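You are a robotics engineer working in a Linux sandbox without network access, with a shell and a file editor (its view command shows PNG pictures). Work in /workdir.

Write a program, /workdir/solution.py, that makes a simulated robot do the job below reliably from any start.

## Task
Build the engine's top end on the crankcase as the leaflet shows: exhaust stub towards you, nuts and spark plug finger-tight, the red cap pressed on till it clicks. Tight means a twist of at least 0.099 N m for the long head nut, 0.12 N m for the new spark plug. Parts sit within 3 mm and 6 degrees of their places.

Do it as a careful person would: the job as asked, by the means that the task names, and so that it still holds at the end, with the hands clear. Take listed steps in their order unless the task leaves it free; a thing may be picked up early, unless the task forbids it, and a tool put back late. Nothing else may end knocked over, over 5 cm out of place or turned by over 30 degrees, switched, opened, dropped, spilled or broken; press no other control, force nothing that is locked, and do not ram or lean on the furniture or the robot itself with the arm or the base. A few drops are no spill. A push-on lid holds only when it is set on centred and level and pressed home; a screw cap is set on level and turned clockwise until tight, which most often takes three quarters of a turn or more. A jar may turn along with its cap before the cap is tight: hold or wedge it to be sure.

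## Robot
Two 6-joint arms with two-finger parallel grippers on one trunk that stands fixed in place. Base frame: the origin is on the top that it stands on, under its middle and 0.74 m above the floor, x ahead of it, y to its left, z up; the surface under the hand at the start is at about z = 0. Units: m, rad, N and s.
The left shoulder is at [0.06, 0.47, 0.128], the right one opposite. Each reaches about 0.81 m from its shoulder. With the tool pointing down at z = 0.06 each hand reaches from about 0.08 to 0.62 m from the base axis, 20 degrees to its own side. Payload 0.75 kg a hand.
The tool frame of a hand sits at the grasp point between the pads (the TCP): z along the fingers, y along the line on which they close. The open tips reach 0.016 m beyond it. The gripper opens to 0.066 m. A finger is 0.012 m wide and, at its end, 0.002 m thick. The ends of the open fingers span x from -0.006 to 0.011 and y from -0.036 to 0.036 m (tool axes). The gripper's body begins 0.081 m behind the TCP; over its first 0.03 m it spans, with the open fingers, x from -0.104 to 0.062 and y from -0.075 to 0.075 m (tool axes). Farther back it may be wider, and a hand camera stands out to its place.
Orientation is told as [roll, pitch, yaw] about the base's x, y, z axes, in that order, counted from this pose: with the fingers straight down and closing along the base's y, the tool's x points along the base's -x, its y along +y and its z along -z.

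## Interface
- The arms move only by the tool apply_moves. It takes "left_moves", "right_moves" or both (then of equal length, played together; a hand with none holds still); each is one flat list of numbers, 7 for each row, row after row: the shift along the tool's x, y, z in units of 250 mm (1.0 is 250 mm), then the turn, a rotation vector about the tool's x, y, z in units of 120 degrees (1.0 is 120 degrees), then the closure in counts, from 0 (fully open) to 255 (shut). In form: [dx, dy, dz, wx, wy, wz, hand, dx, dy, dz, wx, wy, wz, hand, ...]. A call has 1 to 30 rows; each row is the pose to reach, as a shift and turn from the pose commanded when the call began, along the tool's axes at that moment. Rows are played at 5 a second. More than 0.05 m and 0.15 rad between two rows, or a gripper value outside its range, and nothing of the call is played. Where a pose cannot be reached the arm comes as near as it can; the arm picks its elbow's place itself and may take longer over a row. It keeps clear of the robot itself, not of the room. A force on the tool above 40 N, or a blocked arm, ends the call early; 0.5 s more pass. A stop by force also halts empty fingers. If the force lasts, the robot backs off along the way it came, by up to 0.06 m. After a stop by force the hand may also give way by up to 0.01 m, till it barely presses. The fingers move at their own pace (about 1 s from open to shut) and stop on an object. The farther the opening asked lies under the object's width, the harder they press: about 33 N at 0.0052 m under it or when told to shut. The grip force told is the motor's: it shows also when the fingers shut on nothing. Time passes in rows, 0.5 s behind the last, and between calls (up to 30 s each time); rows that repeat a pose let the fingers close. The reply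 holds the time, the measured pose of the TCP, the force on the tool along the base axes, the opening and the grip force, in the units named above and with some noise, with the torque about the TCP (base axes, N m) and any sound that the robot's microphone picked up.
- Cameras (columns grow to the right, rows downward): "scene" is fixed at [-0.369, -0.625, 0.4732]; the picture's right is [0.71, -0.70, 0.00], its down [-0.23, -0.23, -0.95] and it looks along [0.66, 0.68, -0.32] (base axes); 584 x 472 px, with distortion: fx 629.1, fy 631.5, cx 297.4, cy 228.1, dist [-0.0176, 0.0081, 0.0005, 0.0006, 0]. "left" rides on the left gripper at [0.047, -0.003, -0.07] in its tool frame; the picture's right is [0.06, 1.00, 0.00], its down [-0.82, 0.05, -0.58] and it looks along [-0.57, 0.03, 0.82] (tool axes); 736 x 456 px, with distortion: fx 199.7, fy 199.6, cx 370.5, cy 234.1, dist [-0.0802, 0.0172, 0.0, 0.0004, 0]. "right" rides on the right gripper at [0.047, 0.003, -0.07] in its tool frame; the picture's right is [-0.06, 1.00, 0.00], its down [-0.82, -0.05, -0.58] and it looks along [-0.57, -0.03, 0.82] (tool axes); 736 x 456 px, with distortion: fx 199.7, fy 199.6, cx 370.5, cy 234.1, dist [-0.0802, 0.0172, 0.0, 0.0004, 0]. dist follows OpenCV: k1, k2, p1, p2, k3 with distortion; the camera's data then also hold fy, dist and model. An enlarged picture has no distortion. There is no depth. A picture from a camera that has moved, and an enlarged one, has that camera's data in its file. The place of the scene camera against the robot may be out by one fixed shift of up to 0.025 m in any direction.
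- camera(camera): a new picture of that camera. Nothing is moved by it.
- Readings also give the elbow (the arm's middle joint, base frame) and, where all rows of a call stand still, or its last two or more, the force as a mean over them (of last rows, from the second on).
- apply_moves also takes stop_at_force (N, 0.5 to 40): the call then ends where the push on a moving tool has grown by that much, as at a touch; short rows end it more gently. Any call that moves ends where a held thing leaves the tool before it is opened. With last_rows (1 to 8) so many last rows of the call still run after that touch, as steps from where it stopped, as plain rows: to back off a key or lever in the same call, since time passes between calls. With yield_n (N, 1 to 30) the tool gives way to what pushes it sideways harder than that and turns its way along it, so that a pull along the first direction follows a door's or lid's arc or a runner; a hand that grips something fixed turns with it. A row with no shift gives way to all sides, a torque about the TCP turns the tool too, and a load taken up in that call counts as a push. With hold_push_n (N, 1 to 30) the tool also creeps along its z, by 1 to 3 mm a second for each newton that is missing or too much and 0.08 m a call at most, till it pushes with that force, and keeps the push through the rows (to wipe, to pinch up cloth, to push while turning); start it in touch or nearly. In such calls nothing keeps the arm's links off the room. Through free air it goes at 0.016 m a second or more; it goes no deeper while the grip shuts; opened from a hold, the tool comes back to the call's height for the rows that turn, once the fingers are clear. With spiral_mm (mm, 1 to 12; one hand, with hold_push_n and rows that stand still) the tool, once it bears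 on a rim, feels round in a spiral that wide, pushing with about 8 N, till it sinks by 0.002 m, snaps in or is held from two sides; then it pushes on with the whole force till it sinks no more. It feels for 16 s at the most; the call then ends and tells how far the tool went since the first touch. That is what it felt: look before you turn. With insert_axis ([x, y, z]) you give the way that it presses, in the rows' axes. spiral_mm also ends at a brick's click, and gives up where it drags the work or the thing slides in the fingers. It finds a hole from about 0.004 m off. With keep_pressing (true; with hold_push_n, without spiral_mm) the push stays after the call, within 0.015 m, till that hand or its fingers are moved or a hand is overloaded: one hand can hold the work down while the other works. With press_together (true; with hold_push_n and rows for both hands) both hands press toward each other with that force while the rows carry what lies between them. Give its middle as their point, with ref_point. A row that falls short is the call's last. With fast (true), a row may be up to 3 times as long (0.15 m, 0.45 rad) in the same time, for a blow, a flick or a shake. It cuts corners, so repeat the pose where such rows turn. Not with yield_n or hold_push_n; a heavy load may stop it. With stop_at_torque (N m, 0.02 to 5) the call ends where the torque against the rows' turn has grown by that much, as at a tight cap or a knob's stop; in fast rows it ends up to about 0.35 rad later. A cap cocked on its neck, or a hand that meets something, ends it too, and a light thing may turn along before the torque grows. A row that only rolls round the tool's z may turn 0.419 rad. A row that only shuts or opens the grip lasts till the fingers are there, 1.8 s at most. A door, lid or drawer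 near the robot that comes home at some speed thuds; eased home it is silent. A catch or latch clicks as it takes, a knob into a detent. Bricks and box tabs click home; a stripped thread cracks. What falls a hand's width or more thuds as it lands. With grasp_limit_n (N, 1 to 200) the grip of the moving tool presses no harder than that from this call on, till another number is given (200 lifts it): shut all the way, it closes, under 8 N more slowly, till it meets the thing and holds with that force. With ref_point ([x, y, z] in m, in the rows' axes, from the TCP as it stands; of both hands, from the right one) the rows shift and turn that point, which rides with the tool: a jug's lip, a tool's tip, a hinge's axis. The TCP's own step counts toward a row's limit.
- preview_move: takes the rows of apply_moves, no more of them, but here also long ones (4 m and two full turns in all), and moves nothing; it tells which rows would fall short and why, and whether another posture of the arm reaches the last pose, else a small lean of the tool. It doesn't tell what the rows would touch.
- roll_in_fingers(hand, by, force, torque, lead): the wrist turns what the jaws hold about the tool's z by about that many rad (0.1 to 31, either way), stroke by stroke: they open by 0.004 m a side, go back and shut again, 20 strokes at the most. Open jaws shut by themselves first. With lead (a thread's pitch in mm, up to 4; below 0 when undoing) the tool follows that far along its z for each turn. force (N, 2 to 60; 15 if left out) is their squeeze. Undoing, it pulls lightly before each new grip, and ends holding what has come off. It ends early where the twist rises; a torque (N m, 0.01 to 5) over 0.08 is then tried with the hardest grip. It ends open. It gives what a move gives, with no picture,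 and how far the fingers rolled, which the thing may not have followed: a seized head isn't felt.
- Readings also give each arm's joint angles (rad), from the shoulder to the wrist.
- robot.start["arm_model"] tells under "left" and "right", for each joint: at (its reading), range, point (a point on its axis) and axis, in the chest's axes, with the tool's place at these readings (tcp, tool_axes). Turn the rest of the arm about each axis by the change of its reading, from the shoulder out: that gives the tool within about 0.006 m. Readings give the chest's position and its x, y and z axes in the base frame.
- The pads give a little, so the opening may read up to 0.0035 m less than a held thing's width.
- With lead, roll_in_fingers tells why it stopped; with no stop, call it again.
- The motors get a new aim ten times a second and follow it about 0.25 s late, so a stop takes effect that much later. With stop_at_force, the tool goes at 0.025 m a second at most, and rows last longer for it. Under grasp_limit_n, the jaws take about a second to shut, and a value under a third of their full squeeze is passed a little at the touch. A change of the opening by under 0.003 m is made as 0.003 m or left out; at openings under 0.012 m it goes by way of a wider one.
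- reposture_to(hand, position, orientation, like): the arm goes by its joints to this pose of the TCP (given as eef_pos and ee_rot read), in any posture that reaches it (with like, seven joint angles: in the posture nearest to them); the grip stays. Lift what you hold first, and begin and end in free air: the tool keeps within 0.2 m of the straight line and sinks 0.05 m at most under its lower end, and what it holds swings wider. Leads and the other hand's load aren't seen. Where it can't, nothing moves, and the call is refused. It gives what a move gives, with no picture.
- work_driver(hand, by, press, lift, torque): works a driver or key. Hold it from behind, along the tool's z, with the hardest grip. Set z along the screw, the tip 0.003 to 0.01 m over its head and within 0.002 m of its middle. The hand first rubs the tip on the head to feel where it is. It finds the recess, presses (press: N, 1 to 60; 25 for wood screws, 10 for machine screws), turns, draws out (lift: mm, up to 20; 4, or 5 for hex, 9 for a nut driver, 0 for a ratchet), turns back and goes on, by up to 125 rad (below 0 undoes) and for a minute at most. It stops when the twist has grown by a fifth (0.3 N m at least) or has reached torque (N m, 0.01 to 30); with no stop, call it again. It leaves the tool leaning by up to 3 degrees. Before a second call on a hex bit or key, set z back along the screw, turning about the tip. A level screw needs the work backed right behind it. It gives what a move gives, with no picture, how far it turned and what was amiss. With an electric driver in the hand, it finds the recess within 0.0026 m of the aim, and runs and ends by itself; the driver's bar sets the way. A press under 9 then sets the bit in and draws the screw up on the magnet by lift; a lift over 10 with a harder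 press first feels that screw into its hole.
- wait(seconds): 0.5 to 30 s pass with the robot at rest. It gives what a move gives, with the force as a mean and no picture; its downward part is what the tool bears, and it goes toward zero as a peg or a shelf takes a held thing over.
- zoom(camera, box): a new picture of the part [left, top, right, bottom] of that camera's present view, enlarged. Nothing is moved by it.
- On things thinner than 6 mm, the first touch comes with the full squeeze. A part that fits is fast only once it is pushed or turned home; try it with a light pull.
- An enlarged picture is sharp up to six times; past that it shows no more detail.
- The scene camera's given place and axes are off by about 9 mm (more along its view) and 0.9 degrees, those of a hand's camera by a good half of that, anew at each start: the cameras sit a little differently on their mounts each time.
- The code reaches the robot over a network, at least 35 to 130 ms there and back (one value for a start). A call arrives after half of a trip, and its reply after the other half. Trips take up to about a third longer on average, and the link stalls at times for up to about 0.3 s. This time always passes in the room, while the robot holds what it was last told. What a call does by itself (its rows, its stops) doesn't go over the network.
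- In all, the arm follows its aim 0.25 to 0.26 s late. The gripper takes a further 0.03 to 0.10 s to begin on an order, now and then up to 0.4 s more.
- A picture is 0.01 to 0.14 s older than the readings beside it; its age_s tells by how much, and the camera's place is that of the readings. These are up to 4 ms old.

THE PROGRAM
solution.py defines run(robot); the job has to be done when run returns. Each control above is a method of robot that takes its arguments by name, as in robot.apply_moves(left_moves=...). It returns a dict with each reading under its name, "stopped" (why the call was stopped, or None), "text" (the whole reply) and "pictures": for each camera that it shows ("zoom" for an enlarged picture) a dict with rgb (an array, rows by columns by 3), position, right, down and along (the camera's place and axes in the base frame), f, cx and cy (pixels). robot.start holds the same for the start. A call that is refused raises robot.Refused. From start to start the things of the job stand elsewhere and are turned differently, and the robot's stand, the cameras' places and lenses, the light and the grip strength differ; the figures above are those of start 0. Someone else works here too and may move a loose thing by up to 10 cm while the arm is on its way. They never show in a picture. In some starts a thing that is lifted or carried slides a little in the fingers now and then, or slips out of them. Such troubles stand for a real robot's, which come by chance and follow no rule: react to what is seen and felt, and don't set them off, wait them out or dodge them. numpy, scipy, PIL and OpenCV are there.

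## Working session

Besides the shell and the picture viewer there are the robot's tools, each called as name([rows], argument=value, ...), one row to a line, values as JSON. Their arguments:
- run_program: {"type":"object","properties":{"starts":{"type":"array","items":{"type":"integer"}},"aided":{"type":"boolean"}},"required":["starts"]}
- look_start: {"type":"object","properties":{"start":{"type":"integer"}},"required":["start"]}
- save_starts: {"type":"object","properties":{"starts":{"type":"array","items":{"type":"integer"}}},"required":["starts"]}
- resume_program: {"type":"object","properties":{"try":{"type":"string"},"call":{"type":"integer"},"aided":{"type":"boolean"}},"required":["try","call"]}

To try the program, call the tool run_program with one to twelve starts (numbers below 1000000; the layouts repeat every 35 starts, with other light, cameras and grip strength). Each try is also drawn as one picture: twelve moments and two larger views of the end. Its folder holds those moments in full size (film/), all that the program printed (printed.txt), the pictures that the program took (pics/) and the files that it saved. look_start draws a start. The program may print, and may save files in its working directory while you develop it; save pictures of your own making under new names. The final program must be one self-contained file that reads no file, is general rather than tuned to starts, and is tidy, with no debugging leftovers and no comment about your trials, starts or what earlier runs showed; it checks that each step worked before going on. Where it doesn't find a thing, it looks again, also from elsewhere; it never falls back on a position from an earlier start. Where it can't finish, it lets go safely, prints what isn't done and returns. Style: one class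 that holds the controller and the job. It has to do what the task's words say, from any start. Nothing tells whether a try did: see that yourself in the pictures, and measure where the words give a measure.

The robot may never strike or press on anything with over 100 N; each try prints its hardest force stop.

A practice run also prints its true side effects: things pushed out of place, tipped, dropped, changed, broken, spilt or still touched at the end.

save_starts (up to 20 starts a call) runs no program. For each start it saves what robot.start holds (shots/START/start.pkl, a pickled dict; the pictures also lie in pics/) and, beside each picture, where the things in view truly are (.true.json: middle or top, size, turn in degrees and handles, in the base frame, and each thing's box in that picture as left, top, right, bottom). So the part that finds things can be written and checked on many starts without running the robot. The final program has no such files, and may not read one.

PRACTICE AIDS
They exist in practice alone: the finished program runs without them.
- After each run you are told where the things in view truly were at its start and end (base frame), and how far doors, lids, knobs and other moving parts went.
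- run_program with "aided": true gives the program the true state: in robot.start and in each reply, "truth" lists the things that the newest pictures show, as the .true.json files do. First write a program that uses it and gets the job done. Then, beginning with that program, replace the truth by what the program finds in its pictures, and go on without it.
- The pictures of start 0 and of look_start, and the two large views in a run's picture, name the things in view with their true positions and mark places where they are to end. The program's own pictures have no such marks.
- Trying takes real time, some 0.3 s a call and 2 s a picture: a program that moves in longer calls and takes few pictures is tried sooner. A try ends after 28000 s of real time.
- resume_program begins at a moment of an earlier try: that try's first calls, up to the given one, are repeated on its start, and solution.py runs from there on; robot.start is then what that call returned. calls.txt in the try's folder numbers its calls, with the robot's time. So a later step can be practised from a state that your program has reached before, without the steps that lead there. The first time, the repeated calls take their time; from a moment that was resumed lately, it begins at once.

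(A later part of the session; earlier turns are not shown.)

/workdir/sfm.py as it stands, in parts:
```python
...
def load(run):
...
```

```bash
cd /workdir && cat src/g_move.py; cat src/e_sight.py; cat lg.sh full.py res.py tr.py
```

```text
    # ---- keeping clear of things ----

    def reach(self, hand, pose):
        """The joint readings for a pose, or None where the arm cannot take it."""
        q = self.joints_for(hand, pose)
        return q if (q > JOINT_LOW).all() and (q < JOINT_HIGH).all() else None

    def reach_leaning(self, hand, pose, most=0.7, elbow=0.0):
        """The joint readings for a pose, with the tool leaning towards the shoulder till the elbow is bent that far."""
        axis = unit(np.cross(UP, shoulder_of(hand) - pose[:3, 3]))
        for angle in np.arange(0, most, 0.012):
            q = self.reach(hand, frame(pose[:3, 3], turn(axis * angle) @ pose[:3, :3]))
            if q is not None and q[2] >= elbow:
                return q
        return None

    def within_reach(self, hand, pose, point):
        """The pose, leaned a little about a point of its frame where the arm would else be all but straight."""
        pivot = carry(pose, point)
        axis = unit(np.cross(UP, shoulder_of(hand) - pivot))
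        for angle in np.arange(0, 0.056, 0.005):
            leaned = frame(pivot, turn(axis * angle)) @ frame(-pivot) @ pose
            if self.joints_for(hand, leaned)[2] > JOINT_LOW[2] + 0.1:
                break
        return leaned

    def gaps(self, hand, q, opening, load=None, skip=(), floor=0.0):
        """How near the arm and its load (a thing in the tool's frame) come to a floor, the wall and each thing close by."""
        tool = self.true_tool(hand, q)
        _, elbow, wrist = linkage(hand, q + self.arms[hand].errors[:6])
        finger = FINGER_BALLS + [0, opening / 2, 0, 0]
        balls = np.r_[finger, finger * [1, -1, 1, 1], BODY_BALLS]
        if load is not None:
            balls = np.r_[balls, np.pad(carry(load.pose, load.shape.points), ((0, 0), (0, 1)))]
        points = np.r_[carry(tool, balls[:, :3]), np.linspace(wrist, elbow, 7)]
        radii = np.r_[balls[:, 3], np.full(7, 0.045)]
        gaps = [(points[:, 2] - radii).min() - floor, self.wall - (points[:, 0] + radii).max()]
        for item in self.things:
            if not any(item is other for other in skip):
                near = np.linalg.norm(points - middle_of(item), axis=1) - radii < item.shape.radius + 0.03
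                if near.any():
                    gaps.append((distance_to(item, points[near]) - radii[near]).min())
        return np.array(gaps)

    def opening(self, hand):
        return self.reading[hand + "_opening"]

    def shaft(self, hand, pose, opening, load=None, skip=(), strict=True):
        """Joint readings from a pose straight up into free air, or None; if strict, also where the hand would run into something."""
        path, least = [], 0.0
        for rise in np.arange(0, 0.25, 8 * MM):
            elbow = min(EASY_ELBOW, path[-1][2] - 0.01) if rise > 0.01 else 0.0
            path.append(self.reach_leaning(hand, shifted(pose, rise * UP), elbow=elbow))
            if path[-1] is None:
                return None
            if strict:
                gap = self.gaps(hand, path[-1], opening, skip=skip).min()
                least = least if rise else min(gap - 0.3 * MM, 0)
                if gap < max(least, -BRUSH):
                    return None
            if self.gaps(hand, path[-1], opening, load, floor=TRAVEL_FLOOR).min() > TRAVEL_GAP + 2 * MM:
                return path
        return None

    def free_air_over(self, hand, pose):
        path = self.shaft(hand, pose, self.opening(hand), self.arms[hand].grip, strict=False)
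        if path is None:
            raise Trouble(f"the {hand} arm has no way up from a place")
        return path

    def route(self, hand, start, goal):
        """Corners of a way between two joint readings that keeps clear of everything."""
        def gap(q):
            return self.gaps(hand, q, self.opening(hand), self.arms[hand].grip, floor=TRAVEL_FLOOR).min()

        room = min(TRAVEL_GAP, gap(start) - 2 * MM, gap(goal) - 2 * MM)

        def clear(a, b, ample):
            count = int(np.abs(b - a) @ [0.6, 0.6, 0.45, 0.25, 0.25, 0.12] / 0.012) + 2
            shares = np.linspace(0, 1, count)[np.argsort(np.arange(count) * 0.618 % 1)]
            return all(gap(a + (b - a) * share) >= min(ample, room + 0.1 * ample * count * min(share, 1 - share)) for share in shares)

        def ways_up(q):
            higher = [self.reach_leaning(hand, shifted(self.true_tool(hand, q), rise * UP), elbow=EASY_ELBOW) for rise in (0.04, 0.1, 0.16)]
            higher = [above for above in higher if above is not None] + [np.array([q[0], -0.35, 1.75, 0, 1.6, q[5]])]
            return [higher[:count] for count in range(len(higher) + 1)] + [higher[-1:]]

        ups, downs = ways_up(start), ways_up(goal)
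        ways = [[*ups[a], *downs[b][::-1]] for a, b in sorted(np.ndindex(len(ups), len(downs)), key=sum)]
        detours = np.clip((start + goal) / 2 + self.dice.normal(0, [0.3, 0.25, 0.3, 0.3, 0.3, 1.2], (150, 6)),
                          JOINT_LOW + 0.1, JOINT_HIGH - 0.1)
        ends = np.array([tool_at(hand, q)[:3, 3] for q in (start, goal)])
        detours = sorted(detours, key=lambda via: np.linalg.norm(ends - tool_at(hand, via)[:3, 3], axis=1).sum())[:110]
        detours = [[*ups[k % 2], via, *downs[k % 2][::-1]] for k, via in enumerate(detours)]
        for ample, choice in ((2, ways), (1, ways), (1, detours), (0.5, ways), (0.5, detours)):
            for way in choice:
                if all(clear(*leg, ample * TRAVEL_GAP) for leg in zip([start, *way], [*way, goal])):
                    return [*way, goal]
        raise Trouble(f"no clear way for the {hand} arm")

    # ---- moving precisely with joints that stick ----

    def aim_for(self, hand, q, heading):
        """Where joints that move by their heading's sign have to be aimed for friction to leave them at q."""
        outreach = np.linalg.norm((linkage(hand, q)[2] - shoulder_of(hand))[:2])
        band = JOINT_BAND + JOINT_BAND_BY_OUTREACH * outreach + self.arms[hand].lag
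        return q + band.mean(0) + heading * (band[1] - band[0]) / 2

    def learn_lag(self, hand, goal, heading):
        miss = goal - self.told_joints(hand)
        arm = self.arms[hand]
        arm.lag = np.clip(arm.lag + miss * np.abs(heading) * (0.4 + 0.2 * np.array([-heading, heading])), -0.016, 0.016)

    def follow(self, hand, path, pace=1.0, **options):
        """Takes the joints through a path of readings; tells why they were stopped, or None."""
        last, heading = self.told_joints(hand), np.zeros(6)
        aims = []
        for q in path:
            moves = np.abs(q - last) > 1.5 * MM
            heading, last = np.where(moves, np.sign(q - last), heading), np.where(moves, q, last)
            aims.append(self.aim_for(hand, q, heading))
        return self.play(hand, self.rows_along(hand, aims, pace), **options)

    def move(self, hand, path):
        """Follows a path to its end. Friction in a stretched arm can read as a push: such an arm goes on, the shoulder first."""
        for _ in range(5):
            corners = np.array([self.told_joints(hand), *path])
            stopped = self.follow(hand, path)
            if not stopped:
                return
            self.relax(hand)
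            self.check_hold(hand)
            if self.told_joints(hand)[2] > EASY_ELBOW + 0.1:
                break
            away = np.linalg.norm(corners - self.told_joints(hand), axis=1)
            path = path[np.argmin(away[:-1] + away[1:] - np.linalg.norm(np.diff(corners, axis=0), axis=1)):]
            self.step_joints(hand, np.clip(path[0] - self.told_joints(hand), -0.05, 0) * np.eye(6)[1], False)
        raise Trouble(f"the {hand} arm was stopped on its way")

    def travel(self, hand, goal):
        """Takes an arm through free air, with the other one out of its way."""
        self.park(OTHER[hand])
        self.move(hand, self.route(hand, self.told_joints(hand), goal))

    def park(self, hand):
        if np.linalg.norm(self.tool(hand)[:3, 3] - self.park_pose(hand)[:3, 3]) > 0.05:
            self.move(hand, self.route(hand, self.told_joints(hand), self.reach(hand, self.park_pose(hand))))

    def rise(self, hand):
        within = np.clip(self.told_joints(hand), JOINT_LOW + 0.02, JOINT_HIGH - 0.02)
        self.move(hand, self.free_air_over(hand, self.true_tool(hand, within)))

    def descend(self, hand, pose):
        """Travels to the free air over a pose and comes straight down to it."""
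        path = self.free_air_over(hand, pose)
        self.travel(hand, path[-1])
        if len(path) > 1:
            self.move(hand, path[-2::-1])

    def correction(self, hand, pose, point, tolerance):
        """What is amiss with the tool's pose, in tolerances, and the joints' change that mends it with the fewest big joints."""
        q, at = self.told_joints(hand), frame(point)
        now = self.tool(hand) @ at
        miss = step_between(now, pose @ at) / tolerance
        slopes = np.array([step_between(now, self.true_tool(hand, q + d) @ at) / tolerance for d in 1e-4 * np.eye(6)]).T / 1e-4
        for joints in ([3, 4, 5], [0, 3, 4, 5], [0, 2, 3, 4, 5], [0, 1, 2, 3, 4, 5]):
            change = np.zeros(6)
            part = slopes[:, joints]
            change[joints] = np.linalg.solve(part.T @ part + 400 * np.eye(len(joints)), part.T @ miss)
            if np.linalg.norm(slopes @ change - miss) < 0.8:
                break
        return miss, np.clip(q + change, JOINT_LOW, JOINT_HIGH) - q

    def step_joints(self, hand, change, learn=True):
        heading = np.sign(change) * (np.abs(change) > 1.0 * MM)
        goal = self.told_joints(hand) + change
        self.anchor(hand, self.aim_for(hand, goal, heading))
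        if learn:
            self.learn_lag(hand, goal, heading)

    def relax(self, hand):
        """Aims the joints where they stand, so that the tool presses no more."""
        self.step_joints(hand, np.zeros(6))

    def settle(self, hand, pose, point=(0, 0, 0), sideways=0.5 * MM, upwards=1.0 * MM, tilt=0.012, tries=8):
        """Brings the tool to a pose, minding most where a point of its frame lies; tells what is amiss, in tolerances."""
        tolerance = np.array([sideways, sideways, upwards, tilt, tilt, tilt])
        for attempt in range(tries + 1):
            miss, change = self.correction(hand, pose, point, tolerance)
            if np.linalg.norm(miss) < 1.2 + 0.08 * attempt or attempt == tries:
                self.note("  settled", attempt, (miss * tolerance * 1e3).round(1))
                return np.linalg.norm(miss)
            if np.abs(change).max() > 0.08:
                self.glide(hand, pose)
            else:
                self.step_joints(hand, change)

    def line_to(self, hand, pose):
        """Joint readings that take the tool straight to a pose."""
        now = self.tool(hand)
        step = step_between(now, pose)
        count = int(np.linalg.norm(step[:3]) / (6 * MM)) + 1
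        path = [self.reach_leaning(hand, nudged(now, step * (k + 1) / count)) for k in range(count)]
        if any(q is None for q in path):
            raise Trouble(f"a place is out of the {hand} arm's reach")
        return path

    def glide(self, hand, pose):
        self.move(hand, self.line_to(hand, pose))

    def press(self, hand, pose, point, force):
        """Moves the tool to a pose and bears down there with a point of its frame; tells how far above the pose that stays."""
        path = self.line_to(hand, pose)
        heights = [carry(self.true_tool(hand, path[-1] + d), point)[2] for d in 1e-4 * np.eye(7, 6)]
        give = force * (heights[-1] - np.array(heights[:6])) / 1e-4 / JOINT_STIFFNESS
        self.follow(hand, path + [path[-1] + give * share for share in np.linspace(0, 1, 2 + int(force / 5))[1:]] + [path[-1] + give])
        miss = carry(self.tool(hand), point) - carry(pose, point)
        self.note("  pressed", force, (miss * 1e3).round(1), self.reading[hand + "_ft_force"], self.heard)
        return miss[2]

    def set_opening(self, hand, opening, **options):
        arm = self.arms[hand]
        closure = float(np.clip(255 * (1 - opening / FULL_OPENING), 0, 255))
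        if closure != arm.closure:
            arm.closure = closure
            self.order(self.robot.apply_moves, **{hand + "_moves": [0.0] * 6 + [closure]}, **options)

    # ---- fitting a thing's edges to pictures ----

    @staticmethod
    def visible_edges(item, picture, others, reach):
        """The edge points that a picture shows of a thing, with their directions along and across."""
        eye, edges = picture.pose[:3, 3], item.shape.edges
        places, along, radius = carry(item.pose, edges[:, :3]), edges[:, 3:6] @ item.pose[:3, :3].T, edges[:, 6:]
        towards = eye - places
        towards -= along * (towards * along).sum(1, keepdims=True)
        share = np.minimum(np.abs(radius) / np.linalg.norm(towards, axis=1, keepdims=True), 1)
        places = places + np.abs(radius) * share * unit(towards) + radius * np.sqrt(1 - share ** 2) * np.cross(along, unit(towards))
        rays = unit(places - eye)
        pixels = project(picture, places)
        across = np.cross(rays, along)
        shown = ((pixels > 4).all(1) & (pixels < picture.size - 4).all(1) & (rays @ picture.pose[:3, 2] > 0.4)
                 & (np.linalg.norm(across, axis=1) > 0.15))
        blockers = [(item, -0.3 * MM)] + [(finger, 0.5 * MM) for finger in picture.fingers]
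        for blocker, growth in blockers + [(other, min(reach / 3, 1.0 * MM)) for other in others]:
            shown[shown] = ~hidden_by(blocker, eye, places[shown] - rays[shown] * max(0, 3 * growth), growth)
        return places[shown], along[shown], unit(across[shown])

    @staticmethod
    def edge_peaks(picture, places, along, across, offsets):
        """How clear an edge lies at each offset across each edge point, and its exact offset."""
        step = offsets[1] - offsets[0]
        pixel = np.median((places - picture.pose[:3, 3]) @ picture.pose[:3, 2]) / picture.fx
        span = max(step, 1.1 * pixel, 0.14 * MM)
        spots = places[:, None] + across[:, None] * offsets[:, None]
        pixels = [project(picture, spots + sign * span * across[:, None] + slide * span * along[:, None])
                  for sign in (1, -1) for slide in (-1.2, 1.2)]
        low = np.clip(np.min(pixels, (0, 1, 2)) - 8, 0, picture.size - 2).astype(int)
        high = np.clip(np.max(pixels, (0, 1, 2)) + 8, low + 2, picture.size).astype(int)
        patch = np.log(picture.rgb[low[1]:high[1], low[0]:high[0]].astype(np.float32) + 14)
        patch = cv2.GaussianBlur(patch, (0, 0), 0.6 * span / pixel)
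        a, b, c, d = (sample(patch, p - low, cv2.BORDER_REPLICATE) for p in pixels)
        change = (a + b - c - d) / 2
        contrast = np.sqrt(change.mean(-1) ** 2 + 5 * change.var(-1))
        before, after = np.roll(contrast, 1, 1), np.roll(contrast, -1, 1)
        peak = (contrast > before) & (contrast >= after)
        peak[:, [0, -1]] = False
        exact = offsets + step * np.clip(peak_offset(before, contrast, after), -0.5, 0.5)
        return peak * contrast ** 2 / (contrast ** 2 + 0.09 ** 2), exact, pixel

    def fit(self, item, pictures, play, reach, others=()):
        """Moves a thing, within its play, onto the edges in the pictures; tells what share of its own they bear out."""
        start, middle = item.pose, middle_of(item)
        amounts = np.zeros(play.shape[1])
        trials = np.random.default_rng(0).uniform(-1, 1, (1500, len(amounts)))
        trials *= np.linspace(0, 1, len(trials))[:, None] ** 0.25
        support = 0.0
        for reach in (reach, *np.geomspace(reach, 1.2 * MM, 2 + int(np.log2(reach / MM)))):
            offsets = np.linspace(-reach, reach, 33)
            found = []
            for picture in pictures:
                places, along, across = self.visible_edges(item, picture, others, reach)
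                if len(places) > 3:
                    strength, exact, pixel = self.edge_peaks(picture, places, along, across, offsets)
                    slopes = np.c_[across, np.cross(places - middle_of(item), across)] @ play
                    found.append((strength, exact, slopes, np.full((len(places), 1), max(reach / 8, 0.2 * MM, 0.5 * pixel))))
            if not found:
                return 0.0
            strength, exact, slopes, width = (np.concatenate(part) for part in zip(*found))
            change = np.zeros(len(amounts))
            if reach > 2 * MM:
                table = cv2.GaussianBlur(strength.astype(np.float32), (13, 1), 1.8)
                table = np.pad(table - table.mean(1, keepdims=True), ((0, 0), (1, 1)))[::1 + len(table) // 400]
                steps = trials * np.minimum(2.5, 0.5 * reach / (slopes.std(0) + np.abs(slopes.mean(0)) + 1e-9))
                columns = np.rint(slopes[::1 + len(slopes) // 400] @ steps.T * 16 / reach).astype(int) + 17
                merit = np.take_along_axis(table, np.clip(columns, 0, 34), 1).mean(0)
                change = steps[np.argmax(merit - 0.0015 * ((amounts + steps) ** 2).sum(1))]
            for _ in range(5):
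                miss = exact - (slopes @ change)[:, None]
                likely = strength * np.exp(-0.5 * (miss / width) ** 2)
                weight = likely / (likely.sum(1, keepdims=True) + 0.15) / (3 * width) ** 2
                normal = slopes.T @ (slopes * weight.sum(1, keepdims=True)) + np.eye(len(amounts))
                change = change + np.linalg.solve(normal, slopes.T @ (weight * miss).sum(1) - amounts - change)
            amounts += change
            item.pose = nudged(frame(middle), play @ amounts) @ frame(-middle) @ start
            support = likely.max(1).sum() / max(len(likely), 0.25 * len(item.shape.edges) * len(pictures))
        return support

#!/bin/bash
# lg.sh RUN FROMSTEP [TOSTEP] [exclude regex]
awk -v a="$2" -v b="${3:-99}" '/==== STEP/{for(i=1;i<=NF;i++) if($i=="STEP") k=$(i+1)} k!="" && k>=a && k<=b' /workdir/runs/$1/log.txt | grep -vE "found|CHECKPOINT|${4:-settled}" | sed -E 's/ +/ /g; s/\[ /[/g; s/ \]/]/g' | cut -c1-${W:-150}
from dev import *
import resource
class Full(Dev):
    LIMIT=12000
    def get_ready(s):
        super().get_ready();s.checkpoint('ready')
    def do_step(s,step):
        s.nstep=getattr(s,'nstep',0)+1;s.step=step
        s.note('TRY',step.kind,'t',s.reading['t'],'real',round(time.time()-s.t0),'cpu',round(time.process_time()))
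        s.checkpoint('t%d'%s.nstep)
        if time.time()-s.t0>s.LIMIT: raise RuntimeError('time')
        super().do_step(step)
def whole(robot):
    b=Full(robot)
    try: b.build()
    except Exception: b.note(traceback.format_exc());print('CRASH')
    b.robot.camera(camera='scene');b.note('END t',b.reading['t'],'real',round(time.time()-b.t0),'cpu',round(time.process_time()),'rss',resource.getrusage(0).ru_maxrss//1024);b.done()
from full import *
def resume(robot,state,order,check=()):
    """order: step indices to do; check: steps whose part is believed to be on"""
    b=Full(robot,state);b.wall=[carry(t.pose,t.shape.points)[:,0].max()-.02 for t in b.things if t.kind=='leaflet'][0]
    b.note('resumed',[(h,(b.told_joints(h)-joints_at(h,b.arms[h].aim)).round(3)) for h in SIDE])
    try:
        for h in SIDE: b.relax(h)
        for k in order:
            kind,seat,clear=STEPS[k];step=Record(kind=kind,seat=np.array(seat)*MM,clear=clear*MM,part=None)
            if k in check: step.part=min((t for t in b.things if t.fixed and t.kind==kind),key=lambda t:np.linalg.norm(t.pose[:3,3]-carry(b.engine.pose,step.seat)))
            b.note('==== STEP',k,kind);b.persist(b.do_step,step)
    except Exception: b.note(traceback.format_exc());print('CRASH')
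    b.robot.camera(camera='scene');b.note('END t',b.reading['t']);b.done()
"""tr.py RUN word c0 c1 : truth of things whose name has word, over calls (only changes)"""
import pickle,sys,numpy as np
run,word,c0,c1=sys.argv[1],sys.argv[2],int(sys.argv[3]),int(sys.argv[4]);last=[]
for c in pickle.load(open(f'/workdir/runs/{run}/calls.pkl','rb')):
    if c0<=c['n']<=c1:
        T=[(*t['centre'],*[t[k] for k in t if k.startswith('t') and np.isscalar(t[k])]) for t in c['reply'].get('truth',[]) if word in t['name']]
        new=[t for t in T if t not in last];last+=new
        if new: print(c['n'],c['name'],c['reply'].get('t'),new)
```

```bash
cd /workdir && cat src/b_shapes.py | head -250; W=170 ./lg.sh 035_start179 6 7 | head -120
```

```text
# ---- the things of the job as convex solids and visible edges, drawn in millimetres ----

BEARINGS = np.radians(np.arange(0, 360, 15))
FACE_NORMALS = np.r_[np.c_[np.cos(BEARINGS), np.sin(BEARINGS), 0 * BEARINGS], [UP, -UP]]


def polygon(corners, spacing=2.5):
    corners = np.asarray(corners, float)
    return np.concatenate([np.linspace(a, b, max(1, round(np.linalg.norm(b - a) / spacing)), endpoint=False)
                           for a, b in zip(corners, np.roll(corners, -1, 0))])


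def circle(radius, x=0, y=0):
    angles = np.linspace(0, 2 * np.pi, max(24, int(2.5 * radius)), endpoint=False)
    return np.c_[x + radius * np.cos(angles), y + radius * np.sin(angles)]


def hexagon(across_flats, turned=0, spacing=1.5):
    return polygon(circle(across_flats / np.sqrt(3))[turned // 15::4], spacing)


def oblong(half_x, half_y, corner=0.0, x=0, y=0):
    arcs = [np.array([np.cos(a), np.sin(a)]) * corner + [sx * (half_x - corner), sy * (half_y - corner)]
            for k, (sx, sy) in enumerate([(1, 1), (-1, 1), (-1, -1), (1, -1)])
            for a in (k + np.linspace(0, 1, 7 if corner else 1)) * np.pi / 2]
    return polygon(arcs) + [x, y]


def prism(outline, bottom, top):
    return np.concatenate([np.c_[outline, np.full(len(outline), z)] for z in (bottom, top)])


def rim(outline, z):
    """Edge points round an outline; each row is a place, a direction and a radius of rounding."""
    ahead = np.roll(outline, -1, 0)
    flat = np.zeros((len(outline), 1))
    return np.c_[(outline + ahead) / 2, flat + z, unit(ahead - outline), flat, flat]


def line(start, end, radius=0.0, spacing=2.0):
    start, end = np.array(start, float), np.array(end, float)
    count = max(2, round(np.linalg.norm(end - start) / spacing))
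    places = start + (np.arange(count)[:, None] + 0.5) / count * (end - start)
    return np.c_[places, np.tile([*unit(end - start), radius], (count, 1))]


def flanks(radius, bottom, top, x=0, y=0, spacing=1.0):
    """The two silhouette lines of an upright cylinder."""
    return np.concatenate([line([x, y, bottom], [x, y, top], r, spacing) for r in (radius, -radius)])


def hexagon_edges(across_flats, bottom, top, turned=0):
    return np.concatenate([rim(hexagon(across_flats, turned), z) for z in (bottom, top)]
                          + [line([*corner, bottom], [*corner, top], spacing=1.5) for corner in hexagon(across_flats, turned, 100)])


def shape(solids, edges=(), normals=FACE_NORMALS):
    solids = [solid * MM for solid in solids]
    points = np.concatenate(solids)
    middle = (points.min(0) + points.max(0)) / 2
    return Record(solids=solids, normals=normals, offsets=np.array([(solid @ normals.T).max(0) for solid in solids]),
                  edges=np.concatenate([np.zeros((0, 7)), *edges]) * [MM, MM, MM, 1, 1, 1, MM],
                  points=points, middle=middle, radius=np.linalg.norm(points - middle, axis=1).max(), height=points[:, 2].max())


STUDS = [(-28, 28), (28, -28), (28, 28), (-28, -28)]
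DOWEL_STUDS = STUDS[:2]
PEGS = [(-28.5, y) for y in (-66, -22, 22, 66)]
DECK, PISTON_TOP, STUD_TOP = 68.0, 117.0, 173.5


def bands(inner, bottom, top):
    """The solids of the cylinder's square section round a bore."""
    half, middle = (38 - inner) / 2, (38 + inner) / 2
    outlines = [oblong(38, half, half, 0, side * middle) for side in (-1, 1)]
    outlines += [oblong(half, 38, half, side * middle, 0) for side in (-1, 1)] + [circle(11, 0.88 * x, 0.88 * y) for x, y in STUDS]
    return [prism(outline, bottom, top) for outline in outlines]


def gasket_shape():
    return shape(bands(21, 0, 2), [rim(oblong(38, 38, 10), 2), rim(circle(21), 2)] + [rim(circle(5.2, *at), 2) for at in STUDS])


SHAPES = {
    "crankcase": shape(
        [prism(oblong(55, 77), 0, 8), prism(oblong(41, 41, 8), 8, DECK), prism(oblong(28, 48), 8, 58),
         prism(oblong(14, 58), 8, 46), prism(oblong(7, 73), 8, 40), prism(circle(20), 74, PISTON_TOP - 2.5)]
        + [prism(circle(3, *at), DECK, STUD_TOP - 1.2) for at in STUDS]
        + [prism(circle(5.5, x, y), 8, 12) for x in (-45, 45) for y in (-67, 67)],
        [rim(oblong(55, 77), 8)[::2], rim(oblong(41, 41, 8), DECK), rim(circle(20), PISTON_TOP - 2.5),
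         rim(circle(17.5), PISTON_TOP)]
        + [rim(circle(5.1, *at), DECK) for at in DOWEL_STUDS]
        + [flanks(3, DECK + 10, STUD_TOP - 15, *at, spacing=4) for at in STUDS]
        + [flanks(2.85, STUD_TOP - 14, STUD_TOP - 2, *at) for at in STUDS]
        + [rim(circle(r, *at), z) for at in STUDS for r, z in ((1.8, STUD_TOP), (2.9, STUD_TOP - 1.2))]),
    "studs": shape(
        [prism(circle(3, *at), STUD_TOP - 36, STUD_TOP - 1.2) for at in STUDS],
        [flanks(3, STUD_TOP - 36, STUD_TOP - 15, *at, spacing=2) for at in STUDS]
        + [flanks(2.85, STUD_TOP - 14, STUD_TOP - 2, *at) for at in STUDS]
        + [rim(circle(r, *at), z) for at in STUDS for r, z in ((1.8, STUD_TOP), (2.9, STUD_TOP - 1.2))]),
    "board": shape(
        [prism(oblong(102, 86), 0, 9), prism(circle(13, 76.5, 44), 9, 26)]
        + [prism(circle(6, *at), 9, 19) for at in PEGS] + [prism(circle(2.6, *at), 19, 24) for at in PEGS]
        + [prism(circle(2.6, x, y), 9, 19) for x in (-81, 21) for _, y in PEGS],
        [rim(oblong(102, 86), 9)[::3], rim(circle(13, 76.5, 44), 26), rim(circle(7.5, 76.5, 44), 25)]
        + [rim(circle(2.6, x, y), 19)[::3] for x in (-81, 21) for _, y in PEGS]),
    "leaflet": shape([np.array([(x, y, z) for z in range(0, 261, 52) for x in (z * 150 / 260 - 97, 97) for y in range(-213, 214, 71)])],
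                     [rim(oblong(95, 210), 0)[::3]], normals=np.r_[FACE_NORMALS, [unit([-260, 0, 150])]]),
    "mast": shape([prism(circle(55), 0, 55), prism(circle(40), 55, 110), prism(circle(27), 110, 900)]),
    "arm base": shape([prism(circle(114), 0, 150), prism(circle(95), 150, 185)]),
    "holder": shape([prism(oblong(41, 18), 0, 6)] + [prism(oblong(41, 3, 0, 0, y), 6, 15) for y in (-15, 15)],
                    [rim(oblong(41, 3, 0, 0, y), 15) for y in (-15, 15)]),
    "base gasket": gasket_shape(),
    "head gasket": gasket_shape(),
    "barrel": shape(
        [prism(oblong(38, 38, 10), 0, 66.5), prism(oblong(41, 41, 10), 10, 60), *bands(24, 66.5, 70)]
        + [prism(oblong(16, y, 0, -55, 0), 38 - z, 38 + z) for y, z in ((12.5, 4), (9, 9), (4, 12.5))],
        [rim(oblong(38, 38, 10), 70), rim(circle(24), 70), rim(circle(20.5), 67)]
        + [rim(circle(5.1 if at in DOWEL_STUDS else 3.6, *at), 70) for at in STUDS]
        + [line([-44, 0, 38], [-70, 0, 38], r, 1.0) for r in (13.5, -13.5)]),
    "head": shape(
        [prism(oblong(42, 42, 10), 0, 12), prism(oblong(42, 15), 12, 30), prism(oblong(16, 41), 12, 17)]
        + [prism(circle(8.5, *at), 12, 18.5) for at in STUDS],
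        [rim(oblong(42, 42, 10), 12), rim(circle(15.5), 30), rim(circle(8.3), 30)]
        + [rim(circle(r, *at), 18.5) for at in STUDS for r in (3.6, 8.5)]
        + [line([17 * s, y + d, 30], [42 * s, y + d, 30], spacing=4) for s in (-1, 1)
           for y in range(-14, 15, 7) for d in (-1.1, 1.1)]),
    "dowel": shape([prism(circle(5), 0.8, 13.2)],
                   [rim(circle(5), 0.8), rim(circle(5), 13.2), rim(circle(3.4), 14), rim(circle(3.4), 0), flanks(5, 1, 13)]),
    "washer": shape([prism(circle(8), 0, 3)], [rim(circle(8), 0), rim(circle(8), 3), rim(circle(3.5), 3)]),
    "nut": shape([prism(hexagon(13), 0, 24)], [hexagon_edges(13, 0, 24), rim(circle(3.2), 0), rim(circle(3.2), 24)]),
    "plug": shape(
        [prism(circle(6.8), 0, 13.5), prism(circle(9.3), 13.5, 22), prism(hexagon(20.4, 30), 22, 30), prism(circle(5.5), 30, 61),
         prism(circle(3), 61, 68.2)],
        [flanks(6.8, 2, 13), flanks(9.3, 14, 21), rim(circle(9.3), 13.5), hexagon_edges(20.4, 22, 30, 30), flanks(5.5, 31, 61),
         rim(circle(5.5), 61), flanks(3, 61, 68), rim(circle(3), 68.2), rim(circle(2.2), 69)]),
    "cap": shape([prism(circle(10), 0, 38), np.r_[prism(circle(9.5), 38, 38), prism(circle(6.5), 50, 50)]],
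                 [flanks(9.8, 0, 38, spacing=1.5), rim(circle(10), 0), rim(circle(6.5), 50), flanks(8.7, 40, 43), flanks(7.2, 46, 49)]),
}


# The large things: the height and the heights' range of the edges to seek from above, and the turns that look alike there.
LARGE = {"crankcase": (8, 0, 2), "leaflet": (0, 0, 2), "board": (9, 0, 2), "barrel": (70, 3, 4), "head": (21, 10, 2),
         "base gasket": (2, 0, 4), "head gasket": (2, 0, 4)}
# The loose things in the order in which they are sought, and how many there are.
STOCK = {"board": 1, "barrel": 1, "head": 1, "head gasket": 1, "base gasket": 1, "cap": 1, "plug": 1, "washer": 4, "nut": 4,
         "dowel": 4}
# Rings on the things that are told from others by their colour.
COLOUR_RINGS = {"base gasket": prism(circle(27), 2, 2), "head gasket": prism(circle(27), 2, 2), "washer": prism(circle(6), 3, 3),
                "dowel": prism(circle(4.2), 4, 12)}
# Where the fingers take the round things: the height on the thing, how far beyond the TCP, and the width there.
RODS = {"dowel": (10, 12, 10), "washer": (1.5, 13.5, 16), "nut": (17.5, 10, 13), "plug": (42, 10, 11), "cap": (25, 9, 20)}
HEXAGONS = {"nut": RODS["nut"], "plug": (26.5, 11, 21)}
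SLANTS = (0, -15, 15, -35, 35, -45, 45, -55, 55)
SLANTS_LYING = [sign * tilt for tilt in (35, 55, 75, 90, 105, 125, 145) for sign in (1, -1)]
# How each part goes on: its turns that are alike, the fingers' slants on it, the heights at which it meets the engine,
# and how far below each it surely is on.
FITTINGS = {kind: Record(alike=alike, tilts=tilts, entries=np.array(entries) * MM, enough=enough * MM) for kind, alike, tilts, entries, enough in [
    ("dowel", 24, SLANTS[:3], [STUD_TOP], 4.5), ("base gasket", 4, SLANTS, [STUD_TOP], 4.5),
    ("barrel", 1, (0, -10, 10, -18, 18), [STUD_TOP], 4.5), ("head gasket", 4, SLANTS, [STUD_TOP, 146.5], 4),
    ("head", 2, SLANTS[:5], [STUD_TOP], 4.5), ("washer", 24, SLANTS[:5], [STUD_TOP], 4.5), ("nut", 12, (0, -12, 12), [STUD_TOP], 3),
    ("plug", 12, SLANTS[:1], [171], 3), ("cap", 24, SLANTS, [227.5], 12)]}
# The opening and the forces with which the fingertips press a part home.
PRESSINGS = {"dowel": (6, (32, 32, 32)), "barrel": (56, (15, 28)), "head": (21, (15, 28)), "washer": (7, (6, 14)),
             "cap": (0, (22, 30, 38))}
TORQUES = {"nut": 0.099, "plug": 0.12}
# The leaflet's steps: the part, its seat in the crankcase's frame, and how far above that the fingers leave it.
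STEPS = ([("dowel", (*at, DECK - 7), 39) for at in DOWEL_STUDS] + [("base gasket", (0, 0, DECK), 55), ("barrel", (0, 0, 69.5), 0)]
         + [("dowel", (*at, 132.5), 14) for at in DOWEL_STUDS] + [("head gasket", (0, 0, 139.3), 1.5), ("head", (0, 0, 141.3), 0)]
         + [("washer", (*at, 159.3), 5) for at in STUDS] + [("nut", (*at, 162.3), 6) for at in STUDS]
         + [("plug", (0, 0, 158.7), 0), ("cap", (0, 0, 197.7), 0)])


def finger_section(back):
    """The least and the greatest x, and the y beyond the pad, of a finger so many millimetres behind its tip."""
    wedge = min(back, 60)
    return -0.5 - 0.49 * wedge, 7.5 + 0.38 * wedge, 0.1 * wedge, 2 + 0.46 * wedge


def finger_shape():
    corners = np.array([(x, y, 16 - back) for back in (0, 60, 90)
                        for x in finger_section(back)[:2] for y in finger_section(back)[2:]])
    normals = unit([(-1, 0, 0.49), (1, 0, 0.38), (0, -1, -0.1), (0, 1, 0.46), (0, 0, 1), (0, 0, -1), (1, 0, 0), (0, 1, 0)])
    return shape([corners], normals=normals)


def hand_balls():
    """Balls (x, y, z, radius) that cover one finger, and the rest of the hand."""
    finger = []
    for back in (0, 4, 9, 15, 22, 30, 39, 49, 60, 72, 84):
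        x0, x1, y0, y1 = finger_section(back)
        finger += [(x, y, 16 - back, 0.04 * back)
                   for x, y in polygon([(x0, y0), (x1, y0), (x1, y1), (x0, y1)], 4 + back / 8)]
    body = [(x, y, -86, 17) for x in (-10, 10) for y in range(-70, 71, 14)]
    body += [(x, y, z, 26) for x in (-100, -75) for y in (-12, 12) for z in (-116, -122)]
    body += [(48, 0, -82, 16), (32, 0, -88, 14), (-45, 0, -120, 22)] + [(0, 0, z, 48) for z in range(-130, -221, -30)]
    return np.array(finger) * MM, np.array(body) * MM


FINGER = finger_shape()
FINGER_BALLS, BODY_BALLS = hand_balls()


def thing(kind, pose, form=None, fixed=False):
    return Record(kind=kind, pose=pose, shape=form or SHAPES[kind], fixed=fixed, support=0.0, merit=0.0)


def is_upright(item):
    return item.pose[2, 2] > 0.7 or item.kind == "washer"


def is_askew(item):
    """Whether a washer leans, or a large thing is tilted or lies on top of something."""
    if item.kind == "washer":
        return item.pose[2, 2] < 0.99
    return item.kind in LARGE and (item.pose[2, 2] < 0.9999 or item.pose[2, 3] > 0.02)


def turned_about(pose, count):
    return [pose @ frame(axes=about_z(2 * np.pi * k / count)) for k in range(count)]


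def middle_of(item):
    return carry(item.pose, item.shape.middle)


def distance_to(item, points):
    """About how far the points lie outside a thing; never more than in truth."""
    heights = carry(inverse(item.pose), points) @ item.shape.normals.T
    return np.min([(heights - offsets).max(-1) for offsets in item.shape.offsets], 0)


def hidden_by(item, eye, points, growth=-0.3 * MM):
    """Which points the thing hides from the eye."""
    local = inverse(item.pose)
    room = item.shape.offsets + growth - carry(local, eye) @ item.shape.normals.T
    rates = ((points - eye) @ local[:3, :3].T @ item.shape.normals.T)[:, None]
    times = room / np.where(np.abs(rates) < 1e-9, 1e-9, rates)
    entry, leave = np.where(rates <= -1e-9, times, 0).max(-1), np.where(rates > -1e-9, times, 1).min(-1)
    return (entry < leave).any(-1)


def fingers_of(tool, opening):
    mirror = np.diag([1.0, -1.0, 1.0, 1.0])
    return [thing("finger", tool @ side @ frame([0, opening / 2, 0]), FINGER) for side in (np.eye(4), mirror)]


[386 p116] ==== STEP 6 head gasket
[386 p116] TRY head gasket t 574.0 real 947 cpu 75
[389 p117] examine head gasket [0.8, 0.8] True [0.4879 0.3938 0.0158]
[389 p117] colour head gasket [0.95 0.97] 0.63
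[389 p117] plan head gasket left 2.6 312 [-0.22 0.33 1.81 0.03 0.98 -2.04] [-1.02 0.29 1.43 0.03 1.41 -0.99]
[392 p118] look head gasket [0.84] [0. -0.7 0.2 0. 0. 2.9]
[394 p119] look head gasket [0.83] [-0.5 -0.3 -0.5 0. 0. -1.5]
[397 p120] look head gasket [0.82] [0. 0.2 -0.6 0. 0. -0.1]
[398 p120] closed 0.0158 [-0.4 0.2 0.5 -6.4 -2.7 0.4]
[401 p121] look head gasket [0.82, 0.79, 0.58, 0.48] [-0.2 0.4 -0.2 6.2 -4.2 -1.4]
[402 p122] studs 0.62 [0.9 -1.3 0.1 -0.6 0.2 -1.]
[406 p123] look head gasket [0.81, 0.78, 0.79, 0.44] [-0. 0. 0. 1.3 0.4 0.5]
[408 p123] lowered [-0.2 -0. -0.1] [7.8, -11.7, 3.8]
[411 p123] lowered [0.1 -0.6 3.9] [7.7, -12.0, 9.7]
[412 p123] lowered [0.3 -0.2 7.5] [-6.5, 8.7, 9.2]
[414 p124] look head gasket [0.55, 0.75, 0.38, 0.26] [-0.1 0. 2.9 -72.8 108.6 0.4]
[421 p124] lowered [-0.5 -0.4 4.9] [6.3, -12.7, 9.8]
[422 p124] lowered [-0.5 -0.3 8.3] [-1.9, 2.5, 11.7]
[425 p124] lowered [-0.1 0.2 4.4] [8.0, -12.7, 9.6]
[426 p124] lowered [0.9 0.4 8.8] [-1.3, 3.1, 13.7]
[428 p125] look head gasket [0.58, 0.74, 0.34, 0.31] [0.2 0. 2.7 -76.6 105.7 7.4]
[432 p125] lowered [-0.4 -1.2 4.7] [5.6, -14.1, 8.3]
[433 p125] lowered [-0.8 -1.1 8.8] [-0.7, -1.4, 16.0]
[437 p125] lowered [-0.3 0.8 4.1] [5.7, -12.6, 9.4]
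[438 p125] lowered [-0.2 0.7 8.8] [-3.8, 4.7, 12.7]
[448 p125] lowered [-0.5 0.3 6.1] [-5.1, -3.1, 15.1]
[449 p125] lowered [-0.1 0.6 7.6] [-3.8, -3.9, 21.9]
[450 p125] stopped left stopped in row 2 (left hand): the force on the tool passed its limit at 40 N (the readings are from after the stop); the commanded pose is now the
[451 p125] TROUBLE the head gasket slipped out of the fingers
[456 p125] TRY head gasket t 642.3 real 1178 cpu 78
[459 p126] studs 0.47 [-0.3 0.4 0. 0.4 0.2 -6.]
[460 p127] look head gasket [0.34, 0.33] [-0.1 0.5 -0. 0.9 -2. 2.9]
[460 p127] over seat head gasket True 1.0
[460 p127] ==== STEP 7 head
[460 p127] TRY head t 647.3 real 1186 cpu 78
[462 p128] examine head [0.68, 0.68] True [0.2489 0.2618 0.0157]
[462 p128] plan head left 0.7 22 [-0.85 -0.01 2.28 0.03 0.86 -0.8] [-1.05 0.38 1.23 0.03 1.53 -1.02]
[465 p129] look head [0.6] [0.3 -0.1 -0.3 0. 0. 3.1]
[467 p130] look head [0.62] [-0.1 -0.3 -0.3 0. 0. -0.2]
[477 p131] look head [0.64] [0.1 0.5 -0.4 0. 0. -1.2]
[478 p131] closed 0.0315 [-0.1 1.1 0.4 -5.1 -10.5 -4.1]
[479 p131] stopped left stopped in row 7 (left hand): the held thing left the tool; the commanded pose is now the measured one
[480 p131] TROUBLE the head slipped out of the fingers
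[485 p131] TRY head t 673.5 real 1215 cpu 78
[535 p154] board 0.82 0.54 [0.284 -0.1168 0.]
[535 p154] head 0.5 0.49 [0.2523 0.2614 0.]
[535 p154] fallen [(0.45, 0.253, 0.261, 0.016, 1.0), (0.45, 0.253, 0.261, 0.016, 1.0), (0.31, 0.252, 0.252, 0.029, 0.06), (0.28, 0.252, 0.252, 0.035, 0.22), (0.29, 0.252,
[535 p154] colour washer [0.69 0.7] 0.5
[535 p154] colour washer [0.52 0.71] 0.36
[535 p154] colour washer [0.65 0.67] 0.45
[535 p154] colour washer [0.38 0.68] 0.24
[535 p154] colour washer [0.69 0.7] 0.5
[535 p154] colour washer [0.64 0.67] 0.45
[535 p154] colour washer [0.51 0.71] 0.36
[535 p154] colour washer [0.38 0.68] 0.24
[535 p154] colour washer [0.13 0.14] 0.05
[535 p154] colour washer [0.08 0.14] 0.05
[535 p154] colour washer [0.06 0.14] 0.05
[535 p154] colour washer [1.06 1.16] 0.95
[535 p154] colour washer [0.11 0.14] 0.05
[535 p154] colour washer [0.72 0.93] 0.52
[535 p154] colour washer [0.63 0.73] 0.44
[537 p155] examine head [0.68, 0.68] True [0.2532 0.2607 0.0159]
[537 p155] plan head left 0.78 22 [-0.85 -0.01 2.28 0.03 0.86 2.31] [-1.05 0.38 1.23 0.03 1.53 -1.02]
[541 p156] look head [0.63] [-1.1 -0.8 -1.1 0. 0. -1.]
[543 p157] look head [0.64] [0.5 0.1 0.2 0. 0. -0.1]
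[546 p158] look head [0.64] [-0.1 0.1 -0.4 0. 0. 0.4]
[547 p158] closed 0.0315 [-0.6 0.2 -0.2 2. 2.9 -0.5]
[550 p159] look head [0.6, 0.56, 0.55, 0.42] [-0. 0.5 0.5 -1.9 -12.5 -3.4]
[551 p160] studs 0.43 [-0. -0.5 -0. 0. 0.1 0.7]
[556 p161] look head [0.58, 0.52, 0.57, 0.43] [0.1 0.1 0.1 3.4 -10.3 1.1]
[565 p161] lowered [0.3 0.4 9.4] [10.9, -12.7, 14.7]
[566 p161] lowered [1.2 2. 10.2] [1.4, 1.3, 21.1]
[568 p162] look head [0.6, 0.57, 0.57, 0.39] [0.2 -0.1 0.2 -13.4 -17.5 2.4]
[571 p162] lowered [0.8 -0.7 10.5] [10.2, -13.5, 16.5]
[572 p162] lowered [1.1 1.5 9.4] [5.7, -7.1, 22.6]
[579 p162] lowered [1.2 0.7 9.9] [8.7, -14.1, 15.9]
[580 p162] lowered [1.7 1.1 12.1] [6.3, -6.4, 23.5]
[582 p163] look head [0.6, 0.56, 0.55, 0.37] [-0.1 -0.2 1.3 -17.3 -15.3 -24.2]
[586 p163] lowered [0.1 0.5 10.2] [8.9, -14.4, 17.2]
[587 p163] lowered [0.7 1.6 10.7] [6.5, -6.4, 22.0]
[594 p163] lowered [-0.4 -0.3 7.1] [10.9, -21.4, 7.6]
[595 p163] lowered [-0.2 -0.2 10.] [7.3, -14.2, 16.4]
[598 p163] lowered [0.1 -0.2 7.2] [9.8, -14.6, 13.8]
[599 p163] lowered [0.3 -0.1 10.2] [8.1, -13.3, 15.7]
[601 p164] look head [0.58, 0.58, 0.42, 0.26] [-0. -0. 2.8 -4.1 21.4 -13.8]
[603 p164] lowered [-0.2 0.4 9.9] [6.8, -13.0, 15.1]
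[604 p164] lowered [0. 0.5 12.5] [6.8, -11.2, 18.0]
[609 p164] lowered [-0.5 0.2 9.3] [8.5, -13.3, 15.6]
[610 p164] lowered [-0.2 0.5 12.9] [4.3, -8.2, 25.7]
[613 p164] lowered [1.2 -0.3 9.] [8.6, -15.6, 16.4]
[614 p164] lowered [1.4 -0.5 12.5] [9.9, -14.7, 16.6]
[614 p164] TROUBLE the head does not go on
[620 p165] look head [0.63, 0.58, 0.6, 0.36] [0.4 0.1 0.6 -5. -19.8 -4.6]
[622 p165] pressed 1.5 [-0.8 0.9 -0.5] [0.0, 1.3, 17.5] 
[625 p165] TRY head t 861.3 real 1752 cpu 108
[628 p166] examine head [0.07, 0.08] True [0.2492 0.2656 0.015]
[665 p184] board 0.8 0.44 [0.2842 -0.117 0.]
[665 p184] colour washer [0.56 0.69] 0.41
[665 p184] colour washer [0.59 0.65] 0.41
[665 p184] colour washer [0.69 0.7] 0.51
[665 p184] colour washer [0.69 0.7] 0.49
[665 p184] colour washer [0.59 0.7] 0.44
[665 p184] colour washer [0.69 0.7] 0.51
[665 p184] colour washer [0.69 0.7] 0.49
[665 p184] colour washer [0.59 0.66] 0.41
[665 p184] colour washer [0.6 1.48] 0.5
[665 p184] colour washer [0.42 1.04] 0.27
[665 p184] colour washer [1.3 1.39] 1.05
[665 p184] colour washer [0.4 1.03] 0.28
[665 p184] colour washer [0.52 1.05] 0.33
[665 p184] colour washer [0.67 1.08] 0.42
[665 p184] colour washer [0.56 1.08] 0.35
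[703 p202] board 0.82 0.55 [0.2823 -0.1161 0.]
[703 p202] colour washer [0.53 0.7] 0.38
[703 p202] colour washer [0.59 0.66] 0.42
[703 p202] colour washer [0.63 0.69] 0.43
[703 p202] colour washer [0.43 0.72] 0.29
[703 p202] colour washer [0.45 0.7] 0.3
[703 p202] colour washer [0.7 0.81] 0.5
```

```bash
cd /workdir && python - <<'E'
import pickle,numpy as np
C=pickle.load(open('runs/035_start179/calls.pkl','rb'))
for c in C:
    if 610<=c['n']<=630:
        r=c['reply'];print(c['n'],c['name'],r.get('left_opening'),r.get('left_finger_force'),r.get('left_eef_pos'),r.get('stopped'))
E
for s in 177 179 180 181 184 186 187 189 192 193; do echo "== $s"; grep -E "over seat (head|base) gasket|over seat (barrel|head) " -B1 runs/035_start$s/log.txt | grep -v "^--" | sed -E 's/ +/ /g' | cut -c1-90 | paste - - | awk '{print}' | sed -E 's/\[[0-9]+ p[0-9]+\] //g' | cut -c1-140; done
```

```text
610 reposture_to 0.0315 33.0 [0.2964, 0.0646, 0.2036] None
611 apply_moves 0.0315 33.0 [0.2998, 0.0675, 0.2052] None
612 reposture_to 0.0315 33.4 [0.3007, 0.0665, 0.2057] None
613 reposture_to 0.0315 33.0 [0.3013, 0.0667, 0.2041] None
614 reposture_to 0.0315 33.5 [0.3012, 0.0673, 0.2036] None
615 reposture_to 0.0315 33.2 [0.3011, 0.0673, 0.2037] None
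616 apply_moves 0.0315 33.1 [0.3012, 0.0675, 0.2151] None
617 reposture_to 0.0315 33.5 [0.3011, 0.0675, 0.2156] None
618 apply_moves 0.0315 32.9 [0.3011, 0.0675, 0.2158] None
619 apply_moves 0.0315 32.9 [0.2519, 0.2584, 0.1159] None
620 zoom None None None None
621 apply_moves 0.0315 32.8 [0.2507, 0.2579, 0.0329] None
622 apply_moves 0.0315 32.9 [0.2504, 0.2582, 0.0289] None
623 reposture_to 0.0315 32.8 [0.2504, 0.2582, 0.0289] None
624 apply_moves 0.0338 0.2 [0.2504, 0.2577, 0.0297] None
625 apply_moves 0.0343 0.1 [0.2494, 0.2588, 0.1023] None
626 apply_moves 0.0343 0.0 [0.2497, 0.2575, 0.1045] None
627 apply_moves 0.0343 0.0 [0.2636, 0.2391, 0.2294] None
628 zoom None None None None
629 apply_moves 0.0343 0.1 [0.144, 0.4407, 0.2295] None
630 zoom None None None None
== 177
look base gasket [0.65, 0.61] [ 0.1 -0.2 -1.3 -2.8 1.8 -0.9]	over seat base gasket True -0.3
look barrel [0.49, 0.45] [-0.1 0.4 -1.2 2.7 0.4 -0.2]	over seat barrel True -0.2
look head gasket [0.82, 0.78] [-0.3 0.2 -1.5 -1.4 -0.7 0.6]	over seat head gasket True -0.5
look head [0.55, 0.51] [ 0.4 -0. -1.4 -4.9 10.7 -1.4]	over seat head True -0.4
== 179
look base gasket [0.66, 0.62] [-0.2 0.4 -1.6 1.3 -1.8 0.3]	over seat base gasket True -0.6
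look barrel [0.5, 0.46] [ 0.2 0.4 -1. -5.1 -2.1 0.8]	over seat barrel True -0.0
look head gasket [0.34, 0.33] [-0.1 0.5 -0. 0.9 -2. 2.9]	over seat head gasket True 1.0
== 180
look base gasket [0.68, 0.64] [-0.6 -0. -1.2 -3.6 3.2 0.5]	over seat base gasket True -0.2
look barrel [0.46, 0.42] [ 0.1 -0.2 -1. 3. 1.8 -1.8]	over seat barrel True -0.0
look head gasket [0.8, 0.75] [-0.4 -0.5 -1.4 -3.4 -2.5 -1.7]	over seat head gasket True -0.4
look head [0.63, 0.59] [ 0. -0.1 -1.3 -8.6 4.2 1.1]	over seat head True -0.3
== 181
look base gasket [0.7, 0.66] [-0. 0.1 -1.5 -2.2 -0.1 -0.3]	over seat base gasket True -0.5
look barrel [0.48, 0.44] [-0.3 0.2 -1. 1.5 -1.3 0.8]	over seat barrel True -0.0
look head gasket [0.83, 0.78] [-0.6 0.2 -1.2 -1.1 -0.8 1.4]	over seat head gasket True -0.2
look head [0.53, 0.49] [-0.1 0.2 -1.2 7.6 14.3 -0.7]	over seat head True -0.2
== 184
look base gasket [0.63, 0.59] [ 0.4 0.2 -1.1 -1.9 1. 3.9]	over seat base gasket True -0.1
look barrel [0.47, 0.43] [ 0.1 -0. -1. 1.2 4.1 -4.4]	over seat barrel True 0.0
look head gasket [0.81, 0.77] [ 0.6 -0.4 -2.4 0.7 0. 1.7]	over seat head gasket True -1.4
look head [0.52, 0.48] [-0. -0.1 -1.6 2.2 15.8 1.5]	over seat head True -0.6
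== 186
look base gasket [0.63, 0.58] [-0.4 0. -0.7 -0.8 -5.5 -2.6]	over seat base gasket True 0.3
look barrel [0.51, 0.47] [-0.3 0. -1.9 1.8 1.2 3.6]	over seat barrel True -0.9
look head gasket [0.81, 0.76] [ 0.3 0.8 -1.7 -1.5 -3.3 -1.1]	over seat head gasket True -0.7
look head [0.52, 0.48] [ 0.5 0.1 -2.2 0.2 15.1 0.2]	over seat head True -1.2
== 187
look base gasket [0.72, 0.67] [-0.3 1.1 -1.5 -4.7 1.4 3.6]	over seat base gasket True -0.5
look barrel [0.52, 0.48] [ 0.1 -0.1 -1.6 -2. 5.3 -0.1]	over seat barrel True -0.6
look head gasket [0.84, 0.78] [ 0.6 0.9 -1.2 -1.5 -1. 0.7]	over seat head gasket True -0.2
look head [0.64, 0.6] [ 0.3 0. -0.8 -2.6 7.4 -0.4]	over seat head True 0.2
== 189
look base gasket [0.49, 0.44] [-0.1 0.3 -1.7 -4.3 -2.6 -1.9]	over seat base gasket True -0.7
look barrel [0.62, 0.58] [-0. 0.2 -0.9 -4.1 1.2 -0.8]	over seat barrel True 0.1
look head gasket [0.76, 0.71] [-0.3 -0.3 -1.5 0.7 -2.8 -0.5]	over seat head gasket True -0.5
look head [0.57, 0.53] [ 0. 0. -1.1 -2.2 0.2 0.8]	over seat head True -0.1
== 192
look base gasket [0.0, 0.48] [-0.1 0.7 -0. 7.6 12.2 -4.5]	over seat base gasket True 1.0
look barrel [0.42, 0.38] [-0.2 0.1 -1.2 1.7 -0.1 2.5]	over seat barrel True -0.2
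look head gasket [0.81, 0.77] [ 0.5 0.1 -1.3 -2.4 -3.3 2.6]	over seat head gasket True -0.3
look head [0.6, 0.55] [ 0. -0.3 -0.7 -15.5 10.4 0.8]	over seat head True 0.3
== 193
look base gasket [0.54, 0.5] [ 0.3 -0.9 -1.7 2.8 -0.6 1.2]	over seat base gasket True -0.7
look barrel [0.56, 0.52] [ 0.6 -0.2 -0.5 -0.2 7.5 -2.4]	over seat barrel True 0.5
look head gasket [0.83, 0.79] [ 0.4 0.9 -1.8 0.3 -2.3 -1.1]	over seat head gasket True -0.8
look head [0.58, 0.54] [ -0.2 0. -0.4 -2. -12.7 -0.5]	over seat head True 0.6
```

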